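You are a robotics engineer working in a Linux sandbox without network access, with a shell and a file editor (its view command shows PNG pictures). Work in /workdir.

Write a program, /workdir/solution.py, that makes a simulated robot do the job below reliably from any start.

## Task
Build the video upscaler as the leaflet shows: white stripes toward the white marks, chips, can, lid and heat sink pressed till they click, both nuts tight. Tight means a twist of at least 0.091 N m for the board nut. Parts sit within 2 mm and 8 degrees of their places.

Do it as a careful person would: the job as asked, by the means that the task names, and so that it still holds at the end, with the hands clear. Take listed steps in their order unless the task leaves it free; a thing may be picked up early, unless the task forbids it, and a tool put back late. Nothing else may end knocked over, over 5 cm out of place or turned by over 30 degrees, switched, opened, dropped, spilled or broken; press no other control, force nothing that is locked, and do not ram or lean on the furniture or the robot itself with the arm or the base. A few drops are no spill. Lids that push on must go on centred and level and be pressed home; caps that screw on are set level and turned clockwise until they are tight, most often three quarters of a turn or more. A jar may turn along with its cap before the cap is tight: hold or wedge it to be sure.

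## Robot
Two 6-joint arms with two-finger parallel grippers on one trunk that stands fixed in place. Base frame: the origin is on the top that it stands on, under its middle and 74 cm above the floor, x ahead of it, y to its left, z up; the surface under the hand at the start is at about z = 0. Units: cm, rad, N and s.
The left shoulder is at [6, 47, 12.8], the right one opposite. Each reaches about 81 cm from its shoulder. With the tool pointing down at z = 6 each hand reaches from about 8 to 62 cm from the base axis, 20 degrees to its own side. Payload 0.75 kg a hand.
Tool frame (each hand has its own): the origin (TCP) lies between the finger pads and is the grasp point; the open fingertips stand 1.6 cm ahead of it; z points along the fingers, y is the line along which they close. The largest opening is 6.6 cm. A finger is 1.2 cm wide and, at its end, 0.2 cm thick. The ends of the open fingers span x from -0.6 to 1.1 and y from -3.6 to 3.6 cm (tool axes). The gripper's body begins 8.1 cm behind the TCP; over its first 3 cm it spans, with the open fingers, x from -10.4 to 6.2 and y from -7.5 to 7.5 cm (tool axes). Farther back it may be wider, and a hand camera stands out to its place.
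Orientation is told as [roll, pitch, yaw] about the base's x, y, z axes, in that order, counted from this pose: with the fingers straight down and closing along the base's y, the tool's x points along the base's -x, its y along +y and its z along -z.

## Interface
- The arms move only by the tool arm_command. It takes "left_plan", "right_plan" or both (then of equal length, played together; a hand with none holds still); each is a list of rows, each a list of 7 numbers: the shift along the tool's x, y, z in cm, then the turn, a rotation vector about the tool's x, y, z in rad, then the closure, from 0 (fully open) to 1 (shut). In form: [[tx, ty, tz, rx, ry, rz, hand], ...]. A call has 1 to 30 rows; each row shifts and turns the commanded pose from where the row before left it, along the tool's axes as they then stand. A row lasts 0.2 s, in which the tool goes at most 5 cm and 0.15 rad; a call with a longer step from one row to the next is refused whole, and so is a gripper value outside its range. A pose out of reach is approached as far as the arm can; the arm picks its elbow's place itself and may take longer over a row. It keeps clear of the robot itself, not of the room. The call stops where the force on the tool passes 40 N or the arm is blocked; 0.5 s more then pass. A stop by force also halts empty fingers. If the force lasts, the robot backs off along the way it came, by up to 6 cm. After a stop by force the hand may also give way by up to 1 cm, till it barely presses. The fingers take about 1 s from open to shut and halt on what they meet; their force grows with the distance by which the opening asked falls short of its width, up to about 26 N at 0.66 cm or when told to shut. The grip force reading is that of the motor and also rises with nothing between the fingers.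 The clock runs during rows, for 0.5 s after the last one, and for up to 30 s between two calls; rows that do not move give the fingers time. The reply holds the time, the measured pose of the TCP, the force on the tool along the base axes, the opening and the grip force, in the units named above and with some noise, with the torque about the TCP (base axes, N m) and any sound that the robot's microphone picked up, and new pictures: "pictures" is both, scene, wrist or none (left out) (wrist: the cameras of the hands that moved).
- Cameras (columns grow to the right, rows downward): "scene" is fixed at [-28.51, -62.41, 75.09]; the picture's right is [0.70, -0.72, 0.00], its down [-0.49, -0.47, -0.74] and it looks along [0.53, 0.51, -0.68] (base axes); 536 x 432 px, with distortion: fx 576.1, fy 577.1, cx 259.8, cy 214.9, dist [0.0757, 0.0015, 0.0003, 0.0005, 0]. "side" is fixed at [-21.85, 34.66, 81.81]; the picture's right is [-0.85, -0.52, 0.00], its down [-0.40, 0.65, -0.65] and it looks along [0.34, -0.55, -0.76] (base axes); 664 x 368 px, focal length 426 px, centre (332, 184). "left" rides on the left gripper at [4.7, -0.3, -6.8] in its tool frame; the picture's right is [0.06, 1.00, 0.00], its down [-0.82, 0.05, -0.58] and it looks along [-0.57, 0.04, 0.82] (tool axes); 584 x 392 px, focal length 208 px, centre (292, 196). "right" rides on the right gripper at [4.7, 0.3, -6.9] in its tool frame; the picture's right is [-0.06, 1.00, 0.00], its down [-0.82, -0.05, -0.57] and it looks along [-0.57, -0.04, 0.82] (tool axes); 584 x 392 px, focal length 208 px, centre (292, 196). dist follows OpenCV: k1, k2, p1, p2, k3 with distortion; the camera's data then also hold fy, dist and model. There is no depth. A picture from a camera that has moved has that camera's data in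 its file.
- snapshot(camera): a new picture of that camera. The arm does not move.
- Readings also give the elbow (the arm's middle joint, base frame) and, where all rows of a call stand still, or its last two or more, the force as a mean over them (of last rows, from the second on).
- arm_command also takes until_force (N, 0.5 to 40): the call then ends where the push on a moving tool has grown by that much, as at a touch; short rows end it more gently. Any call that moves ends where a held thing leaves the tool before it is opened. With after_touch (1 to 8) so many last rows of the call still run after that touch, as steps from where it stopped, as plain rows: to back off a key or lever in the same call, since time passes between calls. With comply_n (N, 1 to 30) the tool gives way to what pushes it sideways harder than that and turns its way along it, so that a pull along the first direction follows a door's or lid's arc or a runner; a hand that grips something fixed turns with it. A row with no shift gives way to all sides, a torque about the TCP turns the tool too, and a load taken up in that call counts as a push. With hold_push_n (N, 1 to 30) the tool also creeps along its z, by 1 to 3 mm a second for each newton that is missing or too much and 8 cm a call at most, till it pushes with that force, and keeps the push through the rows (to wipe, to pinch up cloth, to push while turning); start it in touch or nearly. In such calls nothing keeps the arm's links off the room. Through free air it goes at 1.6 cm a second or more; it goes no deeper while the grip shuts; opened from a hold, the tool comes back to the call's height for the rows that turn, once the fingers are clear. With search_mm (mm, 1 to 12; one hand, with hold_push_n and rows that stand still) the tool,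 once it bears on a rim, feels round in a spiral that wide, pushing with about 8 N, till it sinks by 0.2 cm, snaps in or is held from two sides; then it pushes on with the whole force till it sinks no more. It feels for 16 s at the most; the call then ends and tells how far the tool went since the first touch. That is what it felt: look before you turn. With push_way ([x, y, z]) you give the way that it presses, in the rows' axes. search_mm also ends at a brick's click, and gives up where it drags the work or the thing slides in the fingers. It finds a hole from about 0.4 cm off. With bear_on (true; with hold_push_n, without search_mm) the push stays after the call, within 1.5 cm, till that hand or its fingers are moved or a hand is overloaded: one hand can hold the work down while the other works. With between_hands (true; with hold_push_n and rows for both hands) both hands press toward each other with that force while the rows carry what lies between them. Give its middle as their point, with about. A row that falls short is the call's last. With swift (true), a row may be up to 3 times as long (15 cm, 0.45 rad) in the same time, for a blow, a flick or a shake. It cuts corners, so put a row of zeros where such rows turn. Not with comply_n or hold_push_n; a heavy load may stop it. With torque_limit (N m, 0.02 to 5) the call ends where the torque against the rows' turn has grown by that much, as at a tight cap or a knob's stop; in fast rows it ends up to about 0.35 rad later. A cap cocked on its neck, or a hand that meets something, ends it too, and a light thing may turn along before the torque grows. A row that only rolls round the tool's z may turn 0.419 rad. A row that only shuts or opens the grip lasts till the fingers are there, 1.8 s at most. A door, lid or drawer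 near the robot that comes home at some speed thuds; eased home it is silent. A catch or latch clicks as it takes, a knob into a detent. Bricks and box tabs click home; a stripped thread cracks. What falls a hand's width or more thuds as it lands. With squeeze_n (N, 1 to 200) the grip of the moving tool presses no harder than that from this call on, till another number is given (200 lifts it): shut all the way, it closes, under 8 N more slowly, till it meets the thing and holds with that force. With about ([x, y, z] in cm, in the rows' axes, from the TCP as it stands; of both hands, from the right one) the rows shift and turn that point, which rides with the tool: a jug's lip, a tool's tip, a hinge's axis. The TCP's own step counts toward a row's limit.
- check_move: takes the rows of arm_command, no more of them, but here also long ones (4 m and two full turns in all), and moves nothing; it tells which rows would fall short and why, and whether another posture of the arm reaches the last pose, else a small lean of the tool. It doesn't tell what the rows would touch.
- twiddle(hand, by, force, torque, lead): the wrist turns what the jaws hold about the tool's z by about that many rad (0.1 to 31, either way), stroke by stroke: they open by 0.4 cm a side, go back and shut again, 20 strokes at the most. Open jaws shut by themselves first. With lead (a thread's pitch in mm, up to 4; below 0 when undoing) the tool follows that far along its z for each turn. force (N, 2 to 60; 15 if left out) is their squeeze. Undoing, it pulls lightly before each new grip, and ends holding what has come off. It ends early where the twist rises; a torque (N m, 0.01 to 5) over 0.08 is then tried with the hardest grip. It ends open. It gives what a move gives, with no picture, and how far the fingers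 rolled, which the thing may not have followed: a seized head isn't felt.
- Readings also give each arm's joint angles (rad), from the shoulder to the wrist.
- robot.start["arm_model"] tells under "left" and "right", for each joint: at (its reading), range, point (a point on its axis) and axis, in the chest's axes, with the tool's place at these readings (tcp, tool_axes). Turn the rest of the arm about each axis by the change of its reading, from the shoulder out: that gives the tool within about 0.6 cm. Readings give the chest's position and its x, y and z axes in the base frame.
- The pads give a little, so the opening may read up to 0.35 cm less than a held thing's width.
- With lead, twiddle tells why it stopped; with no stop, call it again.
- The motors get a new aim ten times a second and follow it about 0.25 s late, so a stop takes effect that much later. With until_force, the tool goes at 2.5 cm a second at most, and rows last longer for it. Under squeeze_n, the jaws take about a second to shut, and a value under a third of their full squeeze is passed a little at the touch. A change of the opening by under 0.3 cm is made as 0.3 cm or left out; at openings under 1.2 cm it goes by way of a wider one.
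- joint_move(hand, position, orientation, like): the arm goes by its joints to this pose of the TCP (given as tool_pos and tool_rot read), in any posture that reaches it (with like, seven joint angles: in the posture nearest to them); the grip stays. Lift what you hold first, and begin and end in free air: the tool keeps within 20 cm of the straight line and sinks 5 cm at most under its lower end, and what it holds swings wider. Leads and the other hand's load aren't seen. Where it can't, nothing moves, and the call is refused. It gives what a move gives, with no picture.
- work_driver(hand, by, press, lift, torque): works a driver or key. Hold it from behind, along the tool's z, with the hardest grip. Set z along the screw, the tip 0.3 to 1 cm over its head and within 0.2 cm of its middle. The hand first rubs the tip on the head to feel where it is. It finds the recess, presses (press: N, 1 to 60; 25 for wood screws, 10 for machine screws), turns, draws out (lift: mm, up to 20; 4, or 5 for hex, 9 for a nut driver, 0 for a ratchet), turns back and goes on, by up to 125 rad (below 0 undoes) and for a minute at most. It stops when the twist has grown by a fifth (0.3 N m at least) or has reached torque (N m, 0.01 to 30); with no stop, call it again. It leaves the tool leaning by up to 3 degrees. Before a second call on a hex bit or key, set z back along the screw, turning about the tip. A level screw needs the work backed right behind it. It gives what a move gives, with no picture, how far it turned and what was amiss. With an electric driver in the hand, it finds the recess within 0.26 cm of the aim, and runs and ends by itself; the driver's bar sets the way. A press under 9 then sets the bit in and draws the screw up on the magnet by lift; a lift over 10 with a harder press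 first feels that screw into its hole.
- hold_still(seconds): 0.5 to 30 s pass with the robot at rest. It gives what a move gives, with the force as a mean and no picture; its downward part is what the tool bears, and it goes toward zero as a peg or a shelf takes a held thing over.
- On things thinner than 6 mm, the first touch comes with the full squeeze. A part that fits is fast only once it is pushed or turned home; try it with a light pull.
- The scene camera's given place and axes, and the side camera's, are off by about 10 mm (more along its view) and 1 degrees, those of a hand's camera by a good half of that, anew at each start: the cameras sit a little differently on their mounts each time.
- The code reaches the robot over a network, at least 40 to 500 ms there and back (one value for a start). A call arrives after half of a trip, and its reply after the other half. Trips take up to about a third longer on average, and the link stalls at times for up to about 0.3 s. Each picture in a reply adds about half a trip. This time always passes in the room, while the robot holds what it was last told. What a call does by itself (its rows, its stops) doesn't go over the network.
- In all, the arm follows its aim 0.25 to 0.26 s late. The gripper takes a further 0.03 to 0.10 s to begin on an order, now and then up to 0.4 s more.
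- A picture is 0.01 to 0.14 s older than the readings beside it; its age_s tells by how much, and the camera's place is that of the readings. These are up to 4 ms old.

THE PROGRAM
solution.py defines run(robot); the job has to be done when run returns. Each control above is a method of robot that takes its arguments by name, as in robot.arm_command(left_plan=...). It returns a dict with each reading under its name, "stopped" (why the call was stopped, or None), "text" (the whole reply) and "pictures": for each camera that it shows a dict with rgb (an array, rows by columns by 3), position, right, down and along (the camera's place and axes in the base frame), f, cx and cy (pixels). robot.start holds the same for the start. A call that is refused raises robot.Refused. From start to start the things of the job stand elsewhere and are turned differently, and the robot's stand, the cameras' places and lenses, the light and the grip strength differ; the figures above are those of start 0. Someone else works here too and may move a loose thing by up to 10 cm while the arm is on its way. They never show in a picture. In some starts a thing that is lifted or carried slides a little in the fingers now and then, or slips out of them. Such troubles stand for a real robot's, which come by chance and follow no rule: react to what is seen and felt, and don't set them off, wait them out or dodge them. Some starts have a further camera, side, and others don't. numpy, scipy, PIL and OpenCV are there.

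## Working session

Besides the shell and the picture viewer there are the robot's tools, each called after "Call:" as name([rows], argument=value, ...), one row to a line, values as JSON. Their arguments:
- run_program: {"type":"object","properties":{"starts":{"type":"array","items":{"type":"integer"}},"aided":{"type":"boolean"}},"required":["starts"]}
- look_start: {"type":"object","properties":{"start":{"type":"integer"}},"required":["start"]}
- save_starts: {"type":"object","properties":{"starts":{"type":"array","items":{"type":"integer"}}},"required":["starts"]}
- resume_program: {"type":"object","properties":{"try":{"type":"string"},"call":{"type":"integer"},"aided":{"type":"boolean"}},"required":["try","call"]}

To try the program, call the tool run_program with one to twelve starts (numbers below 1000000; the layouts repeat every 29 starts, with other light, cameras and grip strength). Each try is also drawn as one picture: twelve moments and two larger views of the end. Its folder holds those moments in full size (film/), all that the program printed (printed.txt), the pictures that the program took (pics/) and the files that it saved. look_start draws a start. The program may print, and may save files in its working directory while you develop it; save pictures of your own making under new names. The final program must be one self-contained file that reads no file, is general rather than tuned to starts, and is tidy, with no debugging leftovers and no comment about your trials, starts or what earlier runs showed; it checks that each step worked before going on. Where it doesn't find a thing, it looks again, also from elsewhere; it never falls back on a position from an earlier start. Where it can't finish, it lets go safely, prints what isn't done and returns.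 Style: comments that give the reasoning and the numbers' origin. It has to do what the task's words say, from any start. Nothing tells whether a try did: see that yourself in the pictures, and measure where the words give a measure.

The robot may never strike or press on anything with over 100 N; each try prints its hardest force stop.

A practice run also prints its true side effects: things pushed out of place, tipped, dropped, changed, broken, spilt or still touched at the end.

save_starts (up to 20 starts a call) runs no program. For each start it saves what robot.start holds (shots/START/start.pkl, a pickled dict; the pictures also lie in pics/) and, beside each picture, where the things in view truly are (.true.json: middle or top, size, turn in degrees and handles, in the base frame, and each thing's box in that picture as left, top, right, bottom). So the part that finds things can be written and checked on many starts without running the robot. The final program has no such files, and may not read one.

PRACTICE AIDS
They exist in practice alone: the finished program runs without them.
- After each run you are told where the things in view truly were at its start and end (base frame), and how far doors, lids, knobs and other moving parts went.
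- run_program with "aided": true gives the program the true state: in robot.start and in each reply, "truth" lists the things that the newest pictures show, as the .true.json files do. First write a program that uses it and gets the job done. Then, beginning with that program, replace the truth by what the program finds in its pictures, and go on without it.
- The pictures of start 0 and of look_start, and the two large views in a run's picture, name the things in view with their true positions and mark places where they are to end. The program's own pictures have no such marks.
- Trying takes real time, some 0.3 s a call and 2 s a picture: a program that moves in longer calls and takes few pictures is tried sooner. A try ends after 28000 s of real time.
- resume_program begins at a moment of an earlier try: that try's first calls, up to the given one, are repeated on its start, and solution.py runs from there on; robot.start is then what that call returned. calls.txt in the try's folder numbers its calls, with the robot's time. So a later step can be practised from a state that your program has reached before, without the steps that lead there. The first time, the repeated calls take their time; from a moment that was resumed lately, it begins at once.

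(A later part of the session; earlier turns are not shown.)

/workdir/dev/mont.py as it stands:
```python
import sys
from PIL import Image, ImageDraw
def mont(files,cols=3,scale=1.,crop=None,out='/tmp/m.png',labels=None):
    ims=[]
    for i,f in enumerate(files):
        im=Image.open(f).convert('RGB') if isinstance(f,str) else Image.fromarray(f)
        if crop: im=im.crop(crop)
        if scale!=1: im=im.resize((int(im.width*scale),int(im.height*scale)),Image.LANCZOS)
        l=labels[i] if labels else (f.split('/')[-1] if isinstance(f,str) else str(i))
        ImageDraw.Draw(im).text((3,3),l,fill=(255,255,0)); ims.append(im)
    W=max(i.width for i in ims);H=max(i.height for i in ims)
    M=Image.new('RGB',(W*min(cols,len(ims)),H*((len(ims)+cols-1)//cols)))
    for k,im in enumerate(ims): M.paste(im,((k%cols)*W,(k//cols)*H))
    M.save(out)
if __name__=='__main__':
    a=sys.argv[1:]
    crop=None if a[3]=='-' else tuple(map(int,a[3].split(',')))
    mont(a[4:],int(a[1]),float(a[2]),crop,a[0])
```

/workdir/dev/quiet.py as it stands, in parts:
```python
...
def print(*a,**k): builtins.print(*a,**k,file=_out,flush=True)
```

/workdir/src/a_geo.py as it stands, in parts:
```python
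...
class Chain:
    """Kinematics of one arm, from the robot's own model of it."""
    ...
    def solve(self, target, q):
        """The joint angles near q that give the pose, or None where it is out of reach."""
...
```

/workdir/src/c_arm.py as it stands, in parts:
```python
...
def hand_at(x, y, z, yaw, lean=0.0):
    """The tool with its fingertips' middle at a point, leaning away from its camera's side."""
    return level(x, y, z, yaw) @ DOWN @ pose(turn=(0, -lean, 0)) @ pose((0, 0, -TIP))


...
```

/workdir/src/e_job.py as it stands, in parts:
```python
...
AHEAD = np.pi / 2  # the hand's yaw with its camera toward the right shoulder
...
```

```bash
cd /workdir && cat src/b_see.py; cat dev/lib.py dev/s.sh dev/quiet.py dev/v8.py
```

```text
# -------------------------------------------------------------------------------------- seeing
FOCAL, CENTRE = 207.8, np.array([291.5, 195.5])  # the hand camera, in OpenCV's pixel counting


def project(to_camera, points):
    p = carry(to_camera, points)
    return CENTRE + FOCAL * p[..., :2] / np.maximum(p[..., 2:], 0.5)


def sample(image, pixels):
    pixels = pixels.astype(np.float32)
    return cv2.remap(image, pixels[..., 0], pixels[..., 1], cv2.INTER_CUBIC,
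                     borderMode=cv2.BORDER_REPLICATE)


def inside(image, pixels, margin=2):
    size = np.array(image.shape[1::-1])
    return np.all((pixels >= margin) & (pixels < size - 1 - margin), axis=-1)


def peak_offset(a, b, c):
    """Where the parabola through three equally spaced values has its top."""
    return 0.5 * (a - c) / np.minimum(a - 2 * b + c, -1e-9)


def fit_pose(camera, guess, prior, spread, points, pixels, normals, scale):
    """The pose that puts each model point on its line (pixel, normal) in the picture.

    The fit is robust beyond `scale` px, and is held to the pose `prior` by `spread`, one
    standard deviation for each part of the twist. Returns it with the misses in px.
    """
    view = inverse(camera)

    def misses(v):
        return np.sum((project(view @ prior @ from_twist(v), points) - pixels) * normals, axis=1)

    v = to_twist(inverse(prior) @ guess)
    for _ in range(6):
        miss = misses(v)
        jac = np.array([(misses(v + d) - miss) / 1e-5 for d in np.eye(6) * 1e-5]).T
        weight = 1 / (scale ** 2 + miss ** 2)
        hold = 1 / np.square(spread)
        v = v - np.linalg.solve((jac.T * weight) @ jac + np.diag(hold),
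                                (jac.T * weight) @ miss + hold * v)
    return prior @ from_twist(v), misses(v)


def edge(a, b, outward, step=0.1, trim=0.1):
    """Points along a straight edge, each with the edge's way and its outward side (n x 3 x 3)."""
    a, b = np.array(a, float), np.array(b, float)
    length = np.linalg.norm(b - a)
    along, count = (b - a) / length, max(1, int((length - 2 * trim) / step) + 1)
    return np.array([[(a + b) / 2 + s * along, along, outward]
                     for s in (np.arange(count) - (count - 1) / 2) * step])


def outline(corners, z=0.0, step=0.1, trim=0.1):
    """The edges of a level polygon that runs anticlockwise."""
    sides = []
    for a, b in zip(corners, np.roll(corners, -1, axis=0)):
        outward = np.array([b[1] - a[1], a[0] - b[0], 0]) / np.linalg.norm(b - a)
        sides.append(edge((*a, z), (*b, z), outward, step, trim))
    return np.concatenate(sides)


def box(x0, x1, y0, y1):
    return np.array([(x0, y0), (x1, y0), (x1, y1), (x0, y1)], float)


def ring(x, y, radius, count):
    """A polygon whose sides touch a circle."""
    angles = 2 * np.pi * (np.arange(count) + 0.5) / count
    return [x, y] + radius / np.cos(np.pi / count) * np.c_[np.cos(angles), np.sin(angles)]


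def find_edges(channel, to_camera, edges, reach, either=False):
    """For each model edge, the steepest outward fall (or change) of a channel within `reach` px.

    Returns the pixels, the edges' normals in the picture and the slopes found.
    """
    at = project(to_camera, edges[:, 0])
    along, outward = (project(to_camera, edges[:, 0] + 0.01 * edges[:, k]) - at for k in (1, 2))
    along /= np.linalg.norm(along, axis=1, keepdims=True) + 1e-12
    normal = along[:, ::-1] * [1, -1]
    normal *= np.sign(np.sum(normal * outward, axis=1, keepdims=True))
    steps = np.arange(-reach - 1, reach + 1.01, 0.5)
    line = at[:, None] + steps[:, None] * normal[:, None]
    profile = sum(sample(channel, line + k * along[:, None]) for k in (-1, 0, 1)) / 3
    fall = profile[:, :-2] - profile[:, 2:]
    fall = np.abs(fall) if either else fall
    rows, best = np.arange(len(at)), fall[:, 1:-1].argmax(axis=1) + 1
    a, b, c = (fall[rows, best + k] for k in (-1, 0, 1))
    good = (b >= a) & (b >= c) & inside(channel, at)
    shift = steps[best + 1] + 0.5 * np.clip(peak_offset(a, b, c), -1, 1)
    return at + shift[:, None] * normal, normal, b * good


# The board's frame: origin at the middle of the printed board's top, x away from the white marks.
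BOARD_TOP = 1.4  # cm above the bench
BOARD_EDGE = box(-9.2, 9.2, -6.2, 6.2)
# What covers the blue print: three chip sockets, the can's socket, the fence and the header.
BOARD_COVERED = [box(-8.2, -2.3, 3.0, 5.0), box(-8.4, -4.5, -1.0, 1.0), box(-8.4, -4.5, -5.0, -3.0),
                 box(-1.9, 0.7, -4.9, -3.5), box(-1.9, 1.5, -1.6, 1.2), box(6.4, 7.2, -1.3, 1.3)]
# The print's free-standing solder pads: x, y and the number of dots, which stand in a row along y.
PADS = np.array([
    (-8.74, -1.12, 2), (-8.73, 3.26, 1), (-8.22, -1.47, 2), (-8.10, 1.94, 3), (-8.03, 1.40, 1),
    (-7.39, 2.28, 3), (-6.55, -1.45, 2), (-5.42, 1.61, 2), (-4.82, 2.68, 2), (-4.22, -5.67, 1),
    (-4.18, 2.59, 3), (-3.93, -4.28, 3), (-3.88, 1.76, 3), (-3.48, -5.89, 1), (-3.22, 1.86, 2),
    (-2.71, 2.35, 3), (-2.66, -4.17, 2), (-2.44, -0.27, 2), (-2.21, 5.30, 3), (-2.12, -5.88, 1),
    (-2.04, 2.63, 2), (-1.60, -2.85, 1), (-1.51, 2.71, 3), (-1.01, 2.85, 1), (-0.62, -2.22, 3),
    (0.20, -2.61, 1), (0.34, 5.89, 1), (0.38, 3.55, 3), (0.76, -2.01, 2), (1.24, -3.55, 2),
    (1.27, 4.98, 2), (1.41, -4.63, 2), (1.56, -2.93, 3), (1.73, 2.64, 3), (1.76, 0.16, 2),
    (1.79, -1.57, 2), (2.02, -2.29, 2), (2.12, 1.38, 2), (2.12, -4.47, 3), (2.19, -0.22, 2),
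    (2.29, 3.45, 1), (2.37, -2.64, 1), (2.55, 5.89, 1), (2.56, 2.99, 3), (2.79, -4.42, 1),
    (2.95, 2.27, 3), (2.99, -2.44, 2), (3.61, 5.80, 1), (3.83, 2.85, 3), (4.00, 3.69, 2),
    (4.48, -3.58, 3), (5.27, 3.87, 3), (5.28, -1.73, 1), (5.49, -3.31, 1), (5.99, 4.90, 1),
    (6.31, 1.64, 2), (6.32, 2.68, 2), (6.34, -1.84, 2), (6.48, 3.24, 2), (7.00, -3.42, 3),
    (7.13, -1.98, 3), (7.54, -4.56, 3), (7.76, -0.93, 1), (7.83, -0.19, 1), (7.91, -1.86, 3),
    (8.06, 0.72, 2), (8.14, -0.31, 3), (8.39, -3.29, 3), (8.51, -1.65, 3), (8.75, 3.97, 3)])
PAD_POINTS = PADS * [1, 1, 0]
DOT_PITCH, DOT_SIGMA = 0.125, 0.035  # cm; a dot of 0.14 cm is taken as a Gaussian


def blueness(rgb):
    r, g, b = np.moveaxis(rgb.astype(np.float32), -1, 0)
    return (b - np.maximum(r, g)) / (b + 20)


def find_pads(red, to_camera, reach):
    """Matches a drawing of each pad within `reach` px. Returns the pads found and their pixels."""
    at = project(to_camera, PAD_POINTS)
    slope = np.stack([project(to_camera, PAD_POINTS + d) - at for d in np.eye(3)[:2] * 0.01], -1)
    slope /= 0.01
    found, pixels = [], []
    for k in np.flatnonzero(inside(red, at, reach + 14)):
        count, jac = int(PADS[k, 2]), slope[k]
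        blur = DOT_SIGMA ** 2 * jac @ jac.T + 0.7 ** 2 * np.eye(2)
        dots = np.outer((np.arange(count) - (count - 1) / 2) * DOT_PITCH, jac[:, 1])
        w, h = np.minimum(12, np.ceil(np.abs(dots[0]) + 3 * np.sqrt(np.diag(blur)))).astype(int)
        u, v = np.round(at[k]).astype(int)
        grid = np.stack(np.meshgrid(np.arange(u - w, u + w + 1), np.arange(v - h, v + h + 1)), -1)
        d = grid[:, :, None] - at[k] - dots
        drawing = np.exp(-0.5 * np.sum(d @ np.linalg.inv(blur) * d, axis=-1)).sum(axis=-1)
        window = red[v - h - reach:v + h + reach + 1, u - w - reach:u + w + reach + 1]
        score = cv2.matchTemplate(window, drawing.astype(np.float32), cv2.TM_CCOEFF_NORMED)
        j, i = np.unravel_index(score.argmax(), score.shape)
        if score[j, i] > 0.75 and 0 < min(i, j) and max(i, j) < 2 * reach:
            fine = [peak_offset(*score[j, i - 1:i + 2]), peak_offset(*score[j - 1:j + 2, i])]
            found.append(k)
            pixels.append(at[k] + [i - reach, j - reach] + fine)
    return np.array(found, int), np.reshape(pixels, (-1, 2))


def fit_board(rgb, camera, guess, spread, reaches=(5, 2)):
    """The board's pose from its pads, with the pads that agree on it and their pixels."""
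    red, board = rgb[..., 0].astype(np.float32), guess
    for reach in reaches:
        found, pixels = find_pads(red, inverse(camera) @ board, reach)
        if len(found) < 6:
            return guess, found, pixels
        lines = (np.repeat(PAD_POINTS[found], 2, axis=0), np.repeat(pixels, 2, axis=0),
                 np.tile(np.eye(2), (len(found), 1)))
        for scale in (reach / 2, 0.2):
            board, miss = fit_pose(camera, board, guess, spread, *lines, scale)
    good = np.linalg.norm(miss.reshape(-1, 2), axis=1) < 0.6
    return board, found[good], pixels[good]


def bench_grid(middle, half, z, step):
    """Points of a level square, as rows along y by columns along x."""
    ticks = np.arange(-half, half + step / 2, step)
    x, y = np.meshgrid(middle[0] + ticks, middle[1] + ticks)
    return np.stack([x, y, np.full_like(x, z)], axis=-1)


def draw(shapes, half, step, yaw):
    """A top view of filled polygons (corners, value), turned by yaw, on a grid as bench_grid's."""
    n = int(round(half / step))
    image = np.zeros((2 * n + 1, 2 * n + 1), np.float32)
    turn = level(0, 0, 0, yaw)[:2, :2]
    for corners, value in shapes:
        fixed = np.round((corners @ turn.T / step + n) * 16).astype(np.int32)
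        cv2.fillConvexPoly(image, fixed, float(value), shift=4)
    return image


def search_board(rgb, camera, middle, half):
    """The board's pose with no guess but a patch of bench; the camera may be some degrees off."""
    blue, step = blueness(rgb), 0.25
    grid = bench_grid(middle, half + 13, BOARD_TOP, step)
    pixels = project(inverse(camera), grid)
    top = (sample(blue, pixels) > 0.12) * inside(blue, pixels).astype(np.float32)
    # Blue counts for the board where its print is, and against it on the rim and the sockets.
    shapes = [(box(-10.7, 10.7, -7.7, 7.7), -1), (BOARD_EDGE, 1)]
    shapes += [(corners, -1) for corners in BOARD_COVERED]
    tries = []
    for yaw in np.radians(np.arange(0, 360, 4)):
        score = cv2.matchTemplate(top, draw(shapes, 13, step, yaw), cv2.TM_CCORR)
        j, i = np.unravel_index(score.argmax(), score.shape)
        tries.append((score[j, i], level(*grid[j + 52, i + 52], yaw)))
    rough = max(tries, key=lambda t: t[0])[1]
    edges, spread = outline(BOARD_EDGE, 0, 0.4, 0.6), [2, 2, 1.5, 0.1, 0.1, 0.2]
    fits = []
    for guess in (rough, rough @ level(0, 0, 0, np.pi)):  # only the pads tell the ends apart
        board = guess
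        for reach in (12, 6, 3):
            pixels, normals, fall = find_edges(blue, inverse(camera) @ board, edges, reach)
            good = fall > 0.03
            board, _ = fit_pose(camera, board, guess, spread, edges[good, 0], pixels[good],
                                normals[good], reach / 4)
        fits.append(fit_board(rgb, camera, board, spread, (4, 3, 2)))
    return max(fits, key=lambda fit: len(fit[1]))


import sys,pickle,time;sys.path.insert(0,'/workdir/dev')
import glob
for _f in sorted(glob.glob('/workdir/src/[a-d]_*.py')): exec(open(_f).read())
from mont import mont
np.set_printoptions(precision=3,suppress=True,linewidth=170)
def zoom(rgb,crop,s=5,gam=.7):
    x0,y0,x1,y1=crop;im=cv2.resize(rgb[y0:y1,x0:x1],None,fx=s,fy=s,interpolation=cv2.INTER_CUBIC)
    im=((im/255.)**gam*255).astype(np.uint8)
    return im,(lambda p:tuple(np.round((np.asarray(p)-[x0-.5,y0-.5])*s-.5).astype(int).tolist()))

KINDS=[LONG_CHIP,FRAME_CHIP,CAN,LID,SINK,OUTPUT,NUT]
class _A: pass
def lview(l,mount,m=2):
    a=_A();a.gap=l['gap'];a.mount=mount
    return View(l['rgb'],l['cam'],behind_fingers(a,l['rgb'].shape,m))
def ortho(l,P,hx,hy,s=100):
    x,y=np.meshgrid(np.arange(-hx,hx,1/s),np.arange(hy,-hy,-1/s))
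    o=sample(l['rgb'],project(inverse(l['cam'])@P,np.stack([x,y,0*x],-1)));o=((o/255.)**.7*255).astype(np.uint8)
    for xx in np.arange(-5,5,.5):
        for yy in np.arange(-5,5,.5): cv2.circle(o,(int((xx+hx)*s),int((hy-yy)*s)),1+(xx==0 and yy==0),(255,0,0),-1)
    return o
# short view of a run's dbg
for r in "$@"; do echo "#### $r"; grep -E '^(==|Trouble|Stopped|Not done|All parts|END|survey|cramped|  TRUTH|  SHORT|  nut h|Traceback|.*Error)|EXTRA.*(thud|crack)' runs/$r/dbg.txt | cut -c1-200 | awk '/^==/{printf "%s(%d) ",substr($2,1,2),$NF;next}/nut h/{printf "[h %s t %s] ",$3,$4;next}/^survey/{printf "survey %s %s %s\n",$2,$3,$4;next}/^All/{printf "OK ";next}{print}'; done

import builtins
_out=open('dbg.txt','w')
def print(*a,**k): builtins.print(*a,**k,file=_out,flush=True)
exec(open('dev/lib.py').read());exec(open('src/e_job.py').read())
# re-run the close recognition on logged second views
for run in sys.argv[1:]:
    LOG,board,_,off,mount=pickle.load(open('runs/%s/log.pkl'%run,'rb'))
    for i,l in enumerate(LOG[:-1]):
        k=[k for k in KINDS if k.name==l['tag']]
        if k and k[0].name in (CAN.name,LID.name) and l['tool'][2,3]<6.5 and l['tool'][1,3]<-12 and l['gap']>k[0].width+1:
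            k=k[0];T=l['tool'];print(i,k.name[:4],end='');recognise(k,lview(l,mount),level(*T[:2,3],.4+k.stand+k.tall,yaw_of(T)),1.8)
```

```bash
cd /workdir && ls runs | tail -20; grep -h ' pick z' runs/024*/dbg.txt | awk '{print $3}' | paste -sd' ' | fold -w 200; r=$(ls runs | grep ^024 | grep 116); sed -n '/== clock/,/== shield/p' runs/$r/dbg.txt | cut -c1-330
```

```text
020_start2
021_start2
022_start3
022_start9
023_start15
023_start27
023_start3
023_start9
024_start100
024_start101
024_start103
024_start104
024_start105
024_start106
024_start107
024_start108
024_start110
024_start111
024_start114
024_start116
1.42 1.58 1.61 1.60 1.84 1.35 2.58 1.87 1.68 1.74 1.68 1.56 1.71 1.55 1.60 1.77 1.29 2.64 2.02 1.73 1.68 1.63 1.55 1.61 1.75 1.24 2.54 1.84 1.85 1.73 1.54 1.52 1.52 1.77 1.20 2.56 1.88 1.56 1.56 1.55 
1.51 1.56 1.50 1.61 1.79 1.24 2.57 1.88 1.65 1.72 1.54 1.46 1.48 1.68 1.16 2.51 1.76 1.54 1.57 1.52 1.66 1.61 1.55 1.77 1.28 2.57 1.83 1.69 1.63 1.52 1.50 1.42 1.61 1.11 2.39 1.77 1.65 1.75 1.51 1.55 
1.52 1.86 2.77 1.78 1.08 2.53 1.78 1.58 1.54
== clock can 251.8
 cand clock can 0.79 [  7.6 -17.8] -102 | 0.69 [  7.9 -16.3] 77 | 0.68 [  6.4 -14.9] -93 | 0.68 [  2.6 -32.8] -7 | 0.67 [  7.6 -17.7] -102
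 recog 0.80 -86 0.75 [  7.638 -17.759   1.7  ] -104.5
 recog 0.81 -98 0.84 [  7.676 -17.71    1.7  ] -104.5
 recog 0.80 -92 0.84 [  7.647 -17.787   1.864] -104.5
  down 9  (-5 -2 128|3) (-5 0 106|2) (2 -1 94|1) (14 0 75|2) (8 3 71|3) (7 3 67|3) (4 0 60|2) (-9 1 40|2) (-8 -8 22|1) (-7 -4 4|2) [-7.  1. -0.]
 pick z 1.86 closing [ 0.031 -0.082  0.002] held [-0.063  0.035  0.089  0.003 -0.003 -0.   ] 0.77 1.15
  board 34 [-0.008  0.007 -0.041 -0.007  0.001  0.001]
  in hand [ 0.001 -0.003 -0.   ] 0.77 1.15
  down 12  (-6 -35 137|2) (-7 -8 114|1) (-1 -4 97|2) (-1 -1 95|2) (2 8 74|1) (1 7 63|1) (-1 7 57|2) (-2 2 40|2) (-2 1 36|2) (0 1 30|1) (0 1 28|5) (-1 1 27|8) (-1 1 27|10) [-12.  -3.  -2.]
  board 34 [-0.084 -0.014 -0.019 -0.007  0.002 -0.004]
  in hand [ 0.001 -0.003 -0.   ] 0.78 1.15
  down 21  (-17 -29 153|-1) (-8 -30 153|-1) (-3 -15 165|-0) (0 1 180|-0) (3 9 172|-0) (4 21 166|1) (5 27 165|2) (6 23 151|2) (5 6 121|1) (3 -4 98|0) (1 -3 96|-0) (1 4 92|2) (0 -3 81|1) (0 -1 77|2) (0 -3 74|1) (-1 5 66|1) (-1 2 56|2) (-3 -9 37|2) (-4 -7 28|4) (-4 -7 27|8) (-5 -6 26|10) (-5 -6 26|11) [-20.   3.  -2.]
  board 33 [-0.006 -0.007 -0.04  -0.006 -0.    -0.003]
  in hand [-0.001 -0.004 -0.   ] 0.78 1.15
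  down 21  (-5 -11 190|-1) (-15 -3 210|-0) (10 -3 195|0) (11 -1 190|0) (-6 0 163|0) (-5 1 162|1) (-5 5 165|2) (-8 6 149|1) (-5 21 150|2) (-4 17 135|2) (4 3 108|1) (4 -3 97|2) (3 -1 95|2) (5 -3 85|2) (5 1 77|2) (3 1 64|2) (4 -5 55|3) (-8 -5 37|2) (-6 -3 31|4) (-5 -2 31|8) (-5 -2 29|10) (-6 -1 29|11) [-7. -8. -2.]
  board 33 [-0.04   0.007 -0.027 -0.007  0.001 -0.   ]
  in hand [-0.002 -0.003 -0.   ] 0.78 1.15
  down 21  (17 -10 189|-1) (3 -10 192|-1) (-1 -2 198|-1) (-6 -3 182|1) (-8 5 180|1) (-6 17 176|2) (-8 12 152|3) (-1 4 132|1) (-5 4 128|2) (-4 1 119|2) (1 10 116|1) (5 3 101|2) (6 4 97|2) (4 1 86|1) (0 -2 73|1) (-2 -5 61|2) (3 -7 45|2) (4 -9 27|3) (3 -9 26|7) (3 -9 26|9) (2 -9 26|9) (2 -8 25|12) [-7. -3. -3.]
  board 32 [-0.022 -0.01  -0.039 -0.006  0.002 -0.002]
  in hand [-0.    -0.004 -0.   ] 0.78 1.15
  down 20  (12 10 182|-1) (1 9 182|-0) (-1 9 182|-0) (0 3 167|2) (-13 -1 147|1) (-13 -4 143|1) (1 -6 139|1) (2 -4 138|1) (1 7 137|2) (5 11 133|2) (5 7 119|2) (7 3 108|2) (5 -1 97|2) (5 4 87|2) (-5 3 76|1) (-2 -6 52|2) (-4 -8 32|1) (-4 -8 31|3) (-5 -7 30|4) (-4 -4 29|7) (-2 -1 27|10) [-11.  -2.  -4.]
  board 32 [ 0.002 -0.008 -0.05  -0.007  0.001 -0.001]
  in hand [-0.    -0.004 -0.   ] 0.78 1.15
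  down 21  (-3 -6 180|1) (-7 -9 181|-1) (-7 -7 182|-0) (-6 -6 182|-0) (0 12 182|2) (2 19 180|1) (1 13 165|1) (1 11 157|2) (2 -5 137|2) (3 -14 121|2) (5 -7 118|1) (1 -6 106|2) (1 -11 71|1) (1 -6 69|2) (3 -1 58|2) (2 3 51|4) (2 10 50|8) (2 10 50|9) (0 16 44|11) (2 11 31|11) (3 9 22|10) (3 8 19|12) [-14.  -4.  -0.]
  board 44 [ 0.007  0.01  -0.037 -0.007  0.001  0.001]
  down 10  (-17 -13 124|2) (-5 -18 89|1) (8 5 78|2) (10 3 70|2) (10 4 54|2) (4 4 50|2) (2 4 37|2) (2 3 32|2) (2 2 28|6) (2 2 27|10) (2 4 26|13) [-4.  6.  1.]
Trouble: the clock can is not in its seat
  TRUTH 398.6 [('upscal', [17.3, -0.1, 1.7], -115.0, 0), ('clock ', [13.7, 2.4, 2.2], -115.0, 12)]
  reset [ 0.    -0.01   0.01  -0.    -0.     0.002] None
 cand clock can 
 cand clock can 0.83 [15.4  2.2] -119 | 0.77 [ 16.1 -20.7] 77 | 0.76 [15.3  2. ] 60 | 0.73 [  2.  -32.2] 77 | 0.73 [ 20.5 -20.9] -102
 recog 0.85 -81 0.85 [15.366  2.094  2.6  ] -118.9
 recog 0.86 -98 0.71 [15.399  2.145  2.6  ] -119.2
 recog 0.87 -98 0.73 [15.346  2.061  2.77 ] -119.5
  down 12  (3 -6 130|0) (4 -4 129|0) (4 -1 127|1) (6 -5 113|0) (3 -6 104|1) (-1 -7 90|0) (-1 -11 69|0) (-1 -8 62|1) (-2 -1 55|1) (-2 3 38|2) (-3 5 23|2) (-5 15 20|1) (-1 10 3|1) [ 1.  1. -1.]
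 pick z 2.77 closing [ 0.016 -0.014  0.003] held [ 0.006  0.031  0.2    0.001  0.001 -0.001] 0.64 1.15
  board 33 [ 0.004 -0.011 -0.033 -0.006  0.001 -0.001]
  in hand [ 0.002  0.002 -0.   ] 0.66 1.15
  down 22  (4 5 171|0) (3 5 171|0) (-19 10 159|0) (-16 10 158|0) (9 3 143|0) (10 3 131|-1) (10 -2 123|1) (11 -5 107|-0) (11 -1 105|1) (-3 -2 103|1) (-5 5 103|0) (-4 6 94|1) (-3 -3 73|2) (-3 -1 71|1) (-4 2 66|2) (-5 3 64|1) (-3 0 55|1) (-3 1 51|2) (-3 -5 46|5) (-3 -4 42|11) (-3 -4 42|11) (-3 -4 42|12) (-2 -2 37|14) [-18.   2.   5
  board 31 [-0.04  -0.003 -0.047 -0.006 -0.    -0.002]
  in hand [ 0.009 -0.004 -0.   ] 0.64 1.15
  down 21  (-1 5 203|-1) (-3 5 203|-0) (1 2 203|1) (1 1 202|0) (2 4 200|2) (1 7 194|1) (2 8 185|2) (1 10 170|1) (1 12 147|1) (1 0 127|1) (2 -6 116|2) (1 -4 114|2) (1 -4 112|2) (1 0 109|2) (2 6 93|2) (-2 5 84|1) (0 1 64|2) (-2 -9 49|3) (-3 -7 47|4) (-3 -6 45|4) (-3 -6 37|11) (-3 -6 37|13) [-9. -2. -2.]
  board 32 [-0.009 -0.004 -0.045 -0.007  0.    -0.   ]
  in hand [ 0.007 -0.002 -0.   ] 0.66 1.15
  down 20  (-2 -7 200|-1) (-14 -6 199|0) (-14 0 200|2) (10 0 197|0) (10 4 196|1) (13 12 195|2) (8 18 186|2) (4 20 179|3) (2 8 161|2) (2 1 140|1) (-3 -11 119|2) (-3 -12 117|2) (-3 -13 105|0) (-5 -12 96|1) (-4 -4 77|1) (-7 -4 71|2) (-9 -4 45|2) (-9 -5 44|4) (-7 -3 36|9) (-7 -3 36|11) (-7 -2 36|13) [-3. -2. -0.]
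  board 31 [-0.033  0.017 -0.03  -0.006  0.001 -0.   ]
  in hand [ 0.007 -0.    -0.001] 0.66 1.15
  down 20  (7 -4 200|1) (1 2 205|0) (-14 1 197|-1) (-15 2 197|-0) (8 2 185|1) (10 -1 178|-0) (8 10 175|2) (8 12 168|2) (-2 2 143|2) (1 -1 133|2) (0 8 122|3) (-1 -1 111|1) (-1 1 108|2) (-1 -10 91|1) (-2 -9 84|3) (-3 -13 66|1) (1 -12 43|3) (1 -11 43|3) (0 -9 36|7) (0 -8 36|9) (0 -8 35|12) [ 4. -3. -4.]
  board 33 [ 0.018 -0.01  -0.03  -0.007  0.002  0.   ]
  in hand [ 0.011 -0.002 -0.001] 0.69 1.15
  down 20  (7 17 180|-0) (-2 11 144|-1) (-4 13 141|-0) (-5 8 136|0) (-3 -6 98|0) (-2 -10 95|1) (-3 -10 96|-1) (4 -5 94|-1) (7 5 94|0) (7 8 94|0) (3 15 93|2) (6 -4 67|1) (7 -4 56|1) (0 -2 56|1) (-4 3 54|2) (0 -2 47|2) (0 -2 46|1) (-1 0 45|5) (-3 2 36|10) (-3 2 36|12) (-4 3 33|13) [-20.  -5.  -2.]
  board 32 [-0.021 -0.006 -0.044 -0.006  0.001 -0.   ]
  in hand [ 0.013 -0.004 -0.001] 0.7 1.15
  down 20  (3 -7 206|-0) (3 -6 207|1) (-11 3 206|1) (-11 10 199|2) (2 5 194|0) (8 -11 176|0) (9 -10 169|0) (6 -10 149|1) (2 -5 143|1) (0 -2 130|0) (1 -3 100|1) (1 1 95|1) (0 12 90|0) (-1 27 88|3) (0 11 59|1) (-2 5 46|2) (-1 4 43|7) (-1 4 43|10) (-2 4 41|11) (-1 1 37|12) (-1 1 36|12) [-2. -3.  1.]
Trouble: the clock can does not enter its seat
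  TRUTH 560.2 [('upscal', [17.3, 0.0, 1.7], -115.0, 0), ('clock ', [13.8, 2.6, 3.3], -115.0, 12)]
  down 17  (24 -10 199|2) (-2 -10 178|2) (-5 -5 171|1) (-5 1 151|2) (-5 1 147|2) (-6 4 130|2) (-3 1 124|3) (3 -3 110|2) (4 -9 99|3) (8 -8 73|1) (4 -7 56|2) (-1 -1 51|2) (-2 5 35|3) (-4 15 23|3) (0 1 7|1) (0 1 4|3) (0 1 2|12) (-2 2 2|16) [-6. -5. -3.]
  reset [ 0.001  0.009  0.009 -0.     0.001 -0.   ] None
 cand clock can 
 cand clock can 0.78 [ 16.1 -20.6] 77 | 0.75 [  7.5 -17.5] -102 | 0.70 [  2.6 -32.7] -16 | 0.70 [ 16.2 -20. ] -102 | 0.69 [ 11.9 -18.7] -102
 recog 0.70 -0 0.84 [ 16.162 -20.066   1.7  ] -108.2
  SHORT [  8.176 -14.328   6.9  ] [-1.949 -1.033 -0.264  0.004  0.006  0.199]
 recog 0.77 -84 0.75 [  7.577 -17.494   1.7  ] -105.6
  SHORT [  7.497 -17.783   5.3  ] [-1.091 -1.299 -0.309  0.007  0.001  0.204]
 recog 0.80 -95 0.84 [  7.575 -17.485   1.7  ] -105.5
 recog 0.80 -95 0.84 [  7.572 -17.491   1.721] -105.5
Trouble: the hand is held off its way
  TRUTH 619.3 [('upscal', [17.3, 0.0, 1.7], -115.0, 0), ('clock ', [6.2, -17.4, 1.3], -104.0, 0)]
  SHORT [  9.78  -15.491  11.6  ] [-1.441 -0.848 -0.198  0.01   0.002  0.203]
  reset [-1.306 -0.731 -0.302  0.003  0.003  0.197] None
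 cand clock can 
 cand clock can 0.76 [ 16.1 -20.6] 77 | 0.74 [  7.6 -17.4] -102 | 0.71 [ 11.9 -18.6] -102 | 0.70 [  7.5 -17.5] -102 | 0.70 [  7.9 -16.1] 77
 recog 0.70 -2 0.85 [ 16.202 -19.997   1.7  ] -110.5
  SHORT [  8.239 -14.316   6.9  ] [-1.951 -0.927 -0.21   0.006  0.004  0.201]
 recog 0.78 -86 0.76 [  7.564 -17.498   1.7  ] -106.1
  SHORT [  7.481 -17.786   5.3  ] [-1.191 -1.534 -0.172  0.004  0.006  0.202]
 recog 0.78 -96 0.82 [  7.603 -17.47    1.7  ] -105.3
 recog 0.79 -91 0.82 [  7.581 -17.512   1.852] -105.2
Trouble: the hand is held off its way
  TRUTH 661.8 [('upscal', [17.3, 0.0, 1.7], -115.0, 0), ('clock ', [6.2, -17.4, 1.3], -104.0, 0)]
  SHORT [  9.679 -15.231  11.6  ] [-1.372 -0.844  0.082  0.01   0.004  0.207]
  reset [-1.157 -0.697  0.008  0.007  0.006  0.201] None
 cand clock can 
 cand clock can 0.77 [  7.6 -17.5] -102 | 0.75 [ 16.  -20.6] 77 | 0.69 [ 11.9 -18.7] -102 | 0.69 [  2.5 -32.7] -7 | 0.69 [ 20.6 -20.9] -102
 recog 0.80 -88 0.76 [  7.553 -17.469   1.7  ] -106.6
 recog 0.82 -104 0.85 [  7.571 -17.449   1.7  ] -105.2
 recog 0.83 -101 0.85 [  7.556 -17.486   1.778] -105.2
  down 10  (-5 3 134|3) (0 -1 113|2) (-1 -7 101|2) (-4 -1 91|2) (5 -6 76|2) (11 -3 69|2) (8 0 52|2) (3 -2 46|2) (2 0 33|2) (-5 5 18|3) (-5 3 2|3) [-1. -3.  5.]
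 pick z 1.78 closing [ 0.021 -0.054 -0.005] held [ 0.01   0.037 -0.     0.006 -0.001  0.   ] 0.8 1.15
  board 31 [-0.003 -0.012 -0.027 -0.006  0.001 -0.002]
  in hand [ 0.003 -0.001 -0.   ] 0.81 1.15
  down 14  (8 2 150|1) (5 -3 116|2) (2 -13 63|-0) (1 -10 59|1) (1 -10 59|-1) (2 -6 58|1) (1 -5 57|1) (1 -1 57|1) (-7 9 54|2) (-9 10 43|1) (-1 6 33|2) (0 0 21|2) (-1 3 19|4) (-1 4 18|7) (-1 5 18|9) [-12.   2.  -3.]
  board 42 [-0.05  -0.042 -0.025 -0.008  0.001 -0.004]
  down 14  (0 7 143|2) (-16 -6 114|1) (-14 -12 107|2) (1 -7 91|2) (8 1 86|2) (8 3 80|2) (9 2 72|2) (2 6 56|2) (1 7 48|2) (0 7 40|2) (1 -3 23|4) (0 -1 22|7) (0 0 22|9) (-1 0 21|13) (-1 1 21|13) [-6.  3.  3.]
   EXTRA 735.4 snap None
  press  (0 2 13|13) 0.13 [-1.36 -6.86 12.89] 1
== shield lid 739.9
```

```bash
cd /workdir && cat > dev/q6.py <<'E'
exec(open('dev/lib.py').read());exec(open('src/e_job.py').read())
st=pickle.load(open('shots/0/start.pkl','rb'))
ch=Chain(st,'right');print(ch.limits)
q=np.array(st['right_joint angles'])[Chain.JOINTS]
for x,y in ((18,-25),(13,-29),(4,-28),(22,-28),(13,-15),(14,-7),(17,2),(17,10),(25,0),(10,8)):
    qq=ch.solve(hand_at(x,y,3,AHEAD*.5),q);qq=ch.solve(hand_at(x,y,3,AHEAD),qq) if qq is not None else None
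    print(x,y,qq)
LOG=pickle.load(open(glob.glob('runs/024*116*/log.pkl')[0],'rb'))[0]
print(LOG[20]['truth'][:3])
E
python3 dev/q6.py
```

```text
[[-3.054  3.054]
 [-1.815  1.222]
 [ 0.035  3.107]
 [-3.054  3.054]
 [-1.833  2.199]
 [-3.054  3.054]]
18 -25 [ 1.071 -0.141  2.388 -0.001  0.895 -0.5  ]
13 -29 [ 1.199 -0.336  2.573 -0.     0.905 -0.372]
4 -28 [ 1.675 -0.344  2.579 -0.     0.907  0.103]
22 -28 [ 0.871 -0.148  2.396 -0.001  0.894 -0.7  ]
13 -15 [ 1.355  0.086  2.114 -0.     0.943 -0.216]
14 -7 [ 1.373  0.31   1.784 -0.     1.048 -0.198]
17 2 [ 1.35   0.599  1.3   -0.     1.243 -0.222]
17 10 [ 1.38   0.966  0.618 -0.     1.558 -0.192]
25 0 [ 1.186  0.616  1.27  -0.     1.256 -0.385]
10 8 [ 1.498  0.795  0.944 -0.     1.404 -0.074]
[{'name': 'upscaler board', 'centre': [17.2, -0.3, 1.7], 'size': [19.6, 13.6, 3.3], 'yaw': -114.0, 'tilt': 0, 'foot_top_z': [0.0, 3.3]}, {'name': 'output board', 'centre': [7.9, -30.8, 1.1], 'size': [3.8, 10.6, 1.5], 'yaw': -103.0, 'tilt': 0, 'foot_top_z': [0.4, 1.9]}, {'name': 'long scaler chip', 'centre': [22.9, 2.6, 2.0], 'size': [5.2, 1.6, 0.7], 'yaw': -114.0, 'tilt': 0, 'foot_top_z': [1.6, 2.3]}]
```

```bash
cd /workdir && cat > dev/h1.py <<'E'
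import re,glob,sys,collections
rows=collections.defaultdict(list)
for d in sorted(sum([glob.glob('runs/%s_*'%a) for a in sys.argv[1:]],[])):
    name=None
    for line in open(d+'/dbg.txt'):
        if line.startswith('=='): name=line.split()[1];rows[name].append(d[-3:]+':')
        if not name: continue
        if line.startswith(' pick z'):
            rows[name][-1]+=' z%s'%line.split()[2];first=False
            m=re.search(r'held \[\s*(\S+)\s+(\S+)\s+(\S+)',line);rows[name][-1]+=' held(%s %s)'%(m[1],m[3])
        elif line.startswith('  down') and 'held' in rows[name][-1]:
            s=re.findall(r'\((-?\d+) (-?\d+) (-?\d+)\|(-?\d+)\)',line)
            f=[x for x in s if int(x[3])>=5]
            rows[name][-1]+=' [%s,%s %s..%s|%s]'%(s[-1][0],s[-1][1],f[0][2] if f else '-',s[-1][2],s[-1][3])
        elif 'snap' in line: rows[name][-1]+=' snap'
        elif line.startswith('  press'): rows[name][-1]+=' P'+re.search(r'\)\s+(-?[\d.]+) \[|press\s+(-?[\d.]+)',line)[0][-7:-1]
        elif line.startswith('Trouble'): rows[name][-1]+=' TROUBLE'
for k,v in rows.items():
    print(k);print('\n'.join('  '+x[:190] for x in v if len(x)>5))
E
python3 dev/h1.py 023 024
```

```text
long
  t15: z1.58 held(0.012 0.044) snap [2,-4 18..6|12]
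  t27: z1.57 held(0.06 -0.011) [0,7 15..14|10] [0,12 22..20|11] snap P 0.12 
  rt3: z1.43 held(0.156 0.089) [0,7 3..3|11] [-2,4 9..8|9] snap P-0.03 
  rt9: z1.56 held(-0.011 0.085) [0,6 13..14|9] [-3,5 10..10|6] snap P-0.03 
  100: z1.42 held(-0.107 0.18) [-3,3 23..24|14] [-1,2 22..21|7] snap P 0.12 
  101: z1.58 held(0.099 0.118) [0,13 12..14|9] [-1,1 12..11|10] snap P 0.02 
  103: z1.56 held(0.08 0.029) [2,4 15..15|7] [3,11 14..14|9] snap P 0.06 
  104: z1.71 held(0.07 0.084) [2,1 20..20|8] [-8,6 1..1|8] snap P-0.06 
  105: z1.63 held(0.029 0.195) [-1,0 19..19|6] [0,8 15..14|8] snap P 0.05 
  106: z1.54 held(-0.062 0.162) [3,-4 20..19|7] [5,7 10..6|9] snap P) 0.0 
  107: z1.51 held(0.014 0.043) [-1,3 14..11|12] [2,9 23..7|11] snap P 0.01 
  108: z1.56 held(-0.002 0.03) [2,3 17..17|8] [6,-8 10..10|6] snap P -0.0 
  110: z1.54 held(-0.038 0.013) [5,4 14..14|9] [3,0 17..16|8] snap P 0.08 
  111: z1.52 held(0.059 0.085) TROUBLE [0,4 14..10|14] [-6,2 -..5|2] z1.66 held(0.037 0.052) [0,-3 23..23|10] [4,6 13..12|12] snap P 0.05 
  114: z1.52 held(-0.026 0.007) [3,6 8..6|11] [2,4 19..19|10] snap P 0.07 
  116: z1.51 held(-0.033 0.224) [1,3 27..27|8] [-8,10 20..20|5] snap P 0.05 
frame
  t15: z1.47 held(-0.054 0.023) [1,7 4..4|9] [1,1 11..10|11] snap P 0.01 
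  t15: z1.51 held(-0.018 0.107) [2,13 10..10|10] [5,0 16..15|10] snap P-0.01 
  t27: z1.44 held(-0.006 0.018) [1,4 9..9|12] [-3,-2 19..18|10] snap P) 0.1 
  t27: z1.40 held(-0.01 0.089) [-1,3 14..14|12]
  rt3: z1.60 held(-0.006 0.062) [4,4 18..17|9] [3,4 9..9|7] snap P-0.02 
  rt3: z1.45 held(-0.018 0.012) [0,3 4..1|11] [-5,3 8..7|11] snap P-0.02 
  rt9: z1.61 held(-0.01 0.063) [1,2 15..14|8] [-4,1 6..5|9] snap P-0.04 
  rt9: z1.63 held(-0.044 0.053) [1,1 14..14|6] [0,-7 12..11|10] snap P) 0.0 
  100: TROUBLE TROUBLE TROUBLE TROUBLE TROUBLE TROUBLE
  101: z1.61 held(0.026 0.004) [2,2 23..23|8] [-6,-4 14..14|6] snap P 0.01 
  101: z1.60 held(-0.003 0.041) [-1,-1 15..15|9] [-7,0 14..13|7] snap P 0.04 
  103: TROUBLE TROUBLE TROUBLE TROUBLE TROUBLE TROUBLE
  104: z1.55 held(0.003 0.136) [0,1 5..5|7] [0,6 5..4|12] snap P-0.09 
  104: z1.60 held(0.028 0.006) [1,4 12..11|11] [-4,6 4..3|8] snap P-0.11 
  105: z1.55 held(-0.065 0.073) [-1,4 6..6|6] [5,14 12..11|11] snap P 0.04 
  105: z1.61 held(0.113 -0.022) [-11,10 43..42|11] [1,11 31..20|9] [-5,0 12..11|11] snap P 0.03 
  106: z1.52 held(0.173 0.054) [3,2 16..16|6] [2,2 11..11|8] snap P 0.02 
  106: z1.52 held(-0.005 0.136) [2,4 17..16|12] [7,-6 16..16|6] snap P 0.04 
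  107: TROUBLE TROUBLE TROUBLE TROUBLE TROUBLE TROUBLE
  108: z1.50 held(0.007 0.022) [-1,5 6..6|8] [-4,10 10..9|10] snap P-0.06 
  108: z1.61 held(0.082 0.098) [3,2 20..20|11] [0,-1 11..11|8] snap P-0.01 
  110: z1.46 held(-0.065 0.126) [2,-1 18..17|11] [4,10 18..17|10] snap P 0.05 
  110: z1.48 held(0.035 0.174) [0,4 22..22|12] [-4,8 15..15|9] snap P 0.08 
  111: z1.61 held(-0.071 0.146) [2,-2 15..15|8] [-2,11 13..10|11] snap P 0.03 
  111: z1.55 held(-0.038 0.199) [4,-1 18..18|9] [-2,1 13..12|8] snap P 0.02 
  114: z1.50 held(0.046 0.042) [1,7 10..10|5] [-4,3 16..15|11] snap P 0.04 
  114: z1.42 held(-0.036 0.052) [6,22 27..29|7] [0,4 11..11|6] snap P) 0.0 
  116: z1.55 held(-0.012 0.071) [3,-1 15..14|10] [0,0 23..23|7] snap P) 0.1 
  116: z1.52 held(0.062 0.027) [-5,0 24..23|10] [0,2 25..25|10] snap P 0.14 
clock
  t15: z1.82 held(0.011 0.209) [4,5 45..41|15] [0,5 44..37|10] [-6,1 36..35|12] [-6,1 36..35|13] [-7,-1 37..35|12] [-1,2 33..33|9] TROUBLE [0,1 -11..-12|14] [1,7 -..1|2] z1.76 held(0.016 0.163
  rt3: z1.76 held(0.093 0.07) [-2,4 34..30|14] [-6,2 32..32|13] [6,5 31..30|14] [3,-5 29..29|11] [2,-5 30..30|12] [-2,0 28..28|13] TROUBLE [-1,9 -1..-4|17] [0,6 -..-5|2] z1.80 held(0.011 0.117
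  rt9: TROUBLE z1.87 held(0. 0.072) [11,1 39..12|13] [1,6 10..8|13] snap P-0.03 
  101: z1.84 held(0.009 0.101) [2,1 20..20|11] [1,-5 20..20|11] [-6,-4 22..22|10] [4,2 19..17|14] [2,3 14..13|12] snap P 0.02 
  104: z1.77 held(-0.018 0.199) [3,2 15..14|9] [-6,4 1..-3|12] snap P -0.1 
  105: z1.75 held(-0.047 0.108) [1,-1 15..11|14] [2,20 9..9|9] snap P 0.01 
  106: z1.77 held(0.006 0.115) [4,3 20..19|16] [-4,4 12..11|14] snap P 0.01 
  108: z1.79 held(-0.071 0.077) [-5,12 36..15|10] [-8,8 10..11|11] snap P-0.01 
  110: z1.68 held(-0.037 0.098) [-2,6 9..9|12] [-2,8 17..16|12] snap P 0.04 
  111: z1.77 held(-0.066 0.2) [4,1 15..16|11] [-6,6 14..12|14] snap P 0.05 
  114: z1.61 held(0.01 0.116) [1,4 10..9|10] [3,8 18..18|6] snap P 0.09 
  116: z1.86 held(-0.063 0.089) [-1,1 28..27|10] [-5,-6 27..26|11] [-6,-1 31..29|11] [2,-8 26..25|12] [-2,-1 29..27|10] [3,8 50..19|12] [2,4 28..26|13] TROUBLE [-1,10 -..3|1] z2.77 held(0.006 
shield
  t15: z1.18 held(-0.011 0.078) [0,4 13..13|10] [1,7 17..15|9] snap P 0.03 
  rt3: z1.25 held(-0.079 0.076) [1,4 16..15|13] snap
  rt9: z1.33 held(0.006 0.065) [-2,-1 72..16|8] [0,8 14..14|13] snap P 0.04 
  101: z1.35 held(-0.054 0.215) [-3,-3 26..25|13] [0,4 15..14|10] snap P 0.06 
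  104: z1.29 held(-0.03 0.072) [2,1 18..15|11] snap [2,6 7..-1|12] P  -0.0
  105: z1.24 held(-0.011 0.116) [1,-2 21..20|12] [-3,-3 16..16|8] snap P 0.05 
  106: z1.20 held(0.028 0.157) [2,0 23..20|11] [4,4 17..17|8] snap P 0.06 
  108: z1.24 held(0.005 -0.015) [-1,4 18..18|8] [-6,-1 13..10|9] snap P 0.01 
  110: z1.16 held(-0.107 0.043) [-3,5 17..16|8] [2,-3 23..22|11] snap P) 0.1 
  111: z1.28 held(-0.048 0.139) [-1,1 23..21|11] [0,12 21..16|14] snap P 0.09 
  114: z1.11 held(0.022 0.067) [-2,0 65..15|8] [5,8 21..19|7] snap P 0.09 
  116: z1.08 held(0.005 0.071) [0,3 10..9|10] [1,9 29..27|13] snap P 0.18 
heat
  t15: z2.63 held(0.008 0.14) [-1,-2 16..15|11] [1,-3 9..8|10] snap P-0.02 
  rt3: z2.58 held(-0.084 0.076) [0,0 8..10|10] [10,5 7..7|10] snap P-0.06 
  rt9: z2.55 held(0.056 0.014) [-2,7 0..-3|10] [2,0 7..4|13] snap P-0.05 
  101: z2.58 held(-0.051 0.016) [-1,1 7..6|12] [2,0 14..14|13] snap P 0.03 
  104: z2.64 held(0.027 0.058) [0,1 16..14|12] [6,-1 5..3|9] snap P-0.09 
  105: z2.54 held(-0.002 0.027) [0,4 1..1|12] [-3,-4 16..15|12] snap P 0.01 
  106: z2.56 held(0.003 0.052) [-1,0 11..10|13] [-1,2 11..9|15] snap P-0.02 
  108: z2.57 held(-0.084 0.267) [0,2 133..8|8] [-1,-3 10..10|12] snap P 0.06 
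  110: z2.51 held(-0.003 0.06) [1,6 10..7|11] [-6,3 17..17|10] snap P 0.03 
  111: z2.57 held(-0.103 0.078) [-4,1 132..8|12] [-2,8 15..15|11] snap P 0.05 
  114: z2.39 held(-0.006 0.093) [-4,5 -1..-3|13] [-2,5 15..15|9] snap P 0.07 
  116: z2.53 held(-0.104 0.153) [2,7 11..10|14] [-6,-2 22..21|12] snap P 0.09 
output
  t15: z1.79 held(-0.154 0.077) [0,1 -..-6|2]
  rt3: z1.81 held(-0.035 0.023) [-2,-2 -11..-11|5]
  rt9: z1.92 held(-0.047 0.157) [-2,4 -3..-4|14]
  101: z1.87 held(-0.039 0.053) [3,1 -6..-6|10]
  104: z2.02 held(-0.01 0.144) [3,-1 69..7|14]
  105: z1.84 held(-0.062 0.001) [4,0 55..-5|13]
  106: z1.88 held(0.035 0.127) [4,0 6..3|17]
  108: z1.88 held(-0.036 0.113) [0,4 1..-1|14]
  110: z1.76 held(-0.108 0.025) [0,8 -5..-6|11]
  111: z1.83 held(-0.051 0.079) [1,2 -1..-3|12]
  114: z1.77 held(0.038 0.054) [-5,14 71..64|11] [1,1 -5..-8|12]
  116: z1.78 held(-0.1 0.015) [-3,4 -6..-6|7]
board
  t15: z1.54 held(-0.063 0.067) [-2,-2 42..42|12] [-1,11 -2..-2|14]
  t15: z1.64 held(-0.004 0.074) [0,0 51..50|15] [3,16 -3..-1|13] [-6,4 -..-6|2]
  rt3: z1.65 held(-0.069 0.179) [2,2 54..53|14] [2,-1 -6..-6|15]
  rt3: z1.64 held(-0.097 0.114) [-1,-1 55..55|12] [2,11 -1..-1|10]
  rt9: z1.69 held(0.054 0.14) [-2,-4 53..52|15] [2,-5 -2..-2|13]
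  rt9: z1.74 held(-0.142 0.126) [-3,3 57..57|12] [0,2 -3..-3|10] [-2,-9 -..-3|1]
  101: z1.68 held(0.001 0.171) TROUBLE [-1,1 -1..-1|18] [1,0 -..-8|3] z1.74 held(-0.14 0.143) [0,-2 58..58|14] [-4,-3 4..4|13]
  101: z1.68 held(-0.15 0.144) [-1,0 53..54|15] [1,-3 5..5|14] [-6,3 -..0|2]
  104: z1.73 held(0.081 0.105) [0,1 56..55|13] [2,1 -11..-11|12]
  104: z1.68 held(-0.054 0.125) [-3,4 49..46|16] [-3,4 -8..-8|14] [0,-6 -..-4|2]
  105: z1.85 held(-0.004 0.094) [2,-4 68..67|13] [5,15 2..2|11]
  105: z1.73 held(0.084 0.038) [7,5 60..59|13] [1,-7 1..1|14] [-2,0 -..-8|0]
  106: z1.56 held(-0.059 0.101) [2,-1 48..46|16] [3,0 -2..-2|16]
  106: z1.56 held(0.004 0.078) TROUBLE [-2,2 19..18|15] [-1,-1 -..-2|3] z1.55 held(-0.068 0.074) [5,-1 53..53|15] [-2,4 3..3|14] [-4,11 -..2|2]
  108: z1.65 held(-0.069 0.108) [7,2 52..51|14] [2,-3 -4..-4|16]
  108: z1.72 held(-0.157 0.156) [-5,-3 58..57|15] [3,1 -4..-4|15]
  110: z1.54 held(-0.074 0.126) [-1,-2 45..45|13] [0,-5 7..7|12]
  110: z1.57 held(-0.068 0.096) [2,-3 52..52|13] [1,-2 7..7|15]
  111: z1.69 held(-0.079 0.031) [-3,1 55..55|16] [2,0 1..1|15]
  111: z1.63 held(-0.085 0.027) [1,4 49..48|14] [0,-3 2..2|14] [-1,-4 -..2|1]
  114: z1.65 held(0.021 0.069) [-3,-4 49..49|15] [10,3 4..4|13]
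  114: z1.75 held(-0.031 0.097) [-6,6 56..56|13] [4,11 2..2|14] [-2,-6 -..2|2]
  116: z1.58 held(0.008 0.05) [-7,-1 54..55|13] [-2,-2 8..8|14]
  116: z1.54 held(-0.058 0.146) [-1,-3 61..61|13] [-5,3 15..15|14] [-8,3 -..-8|3]
```

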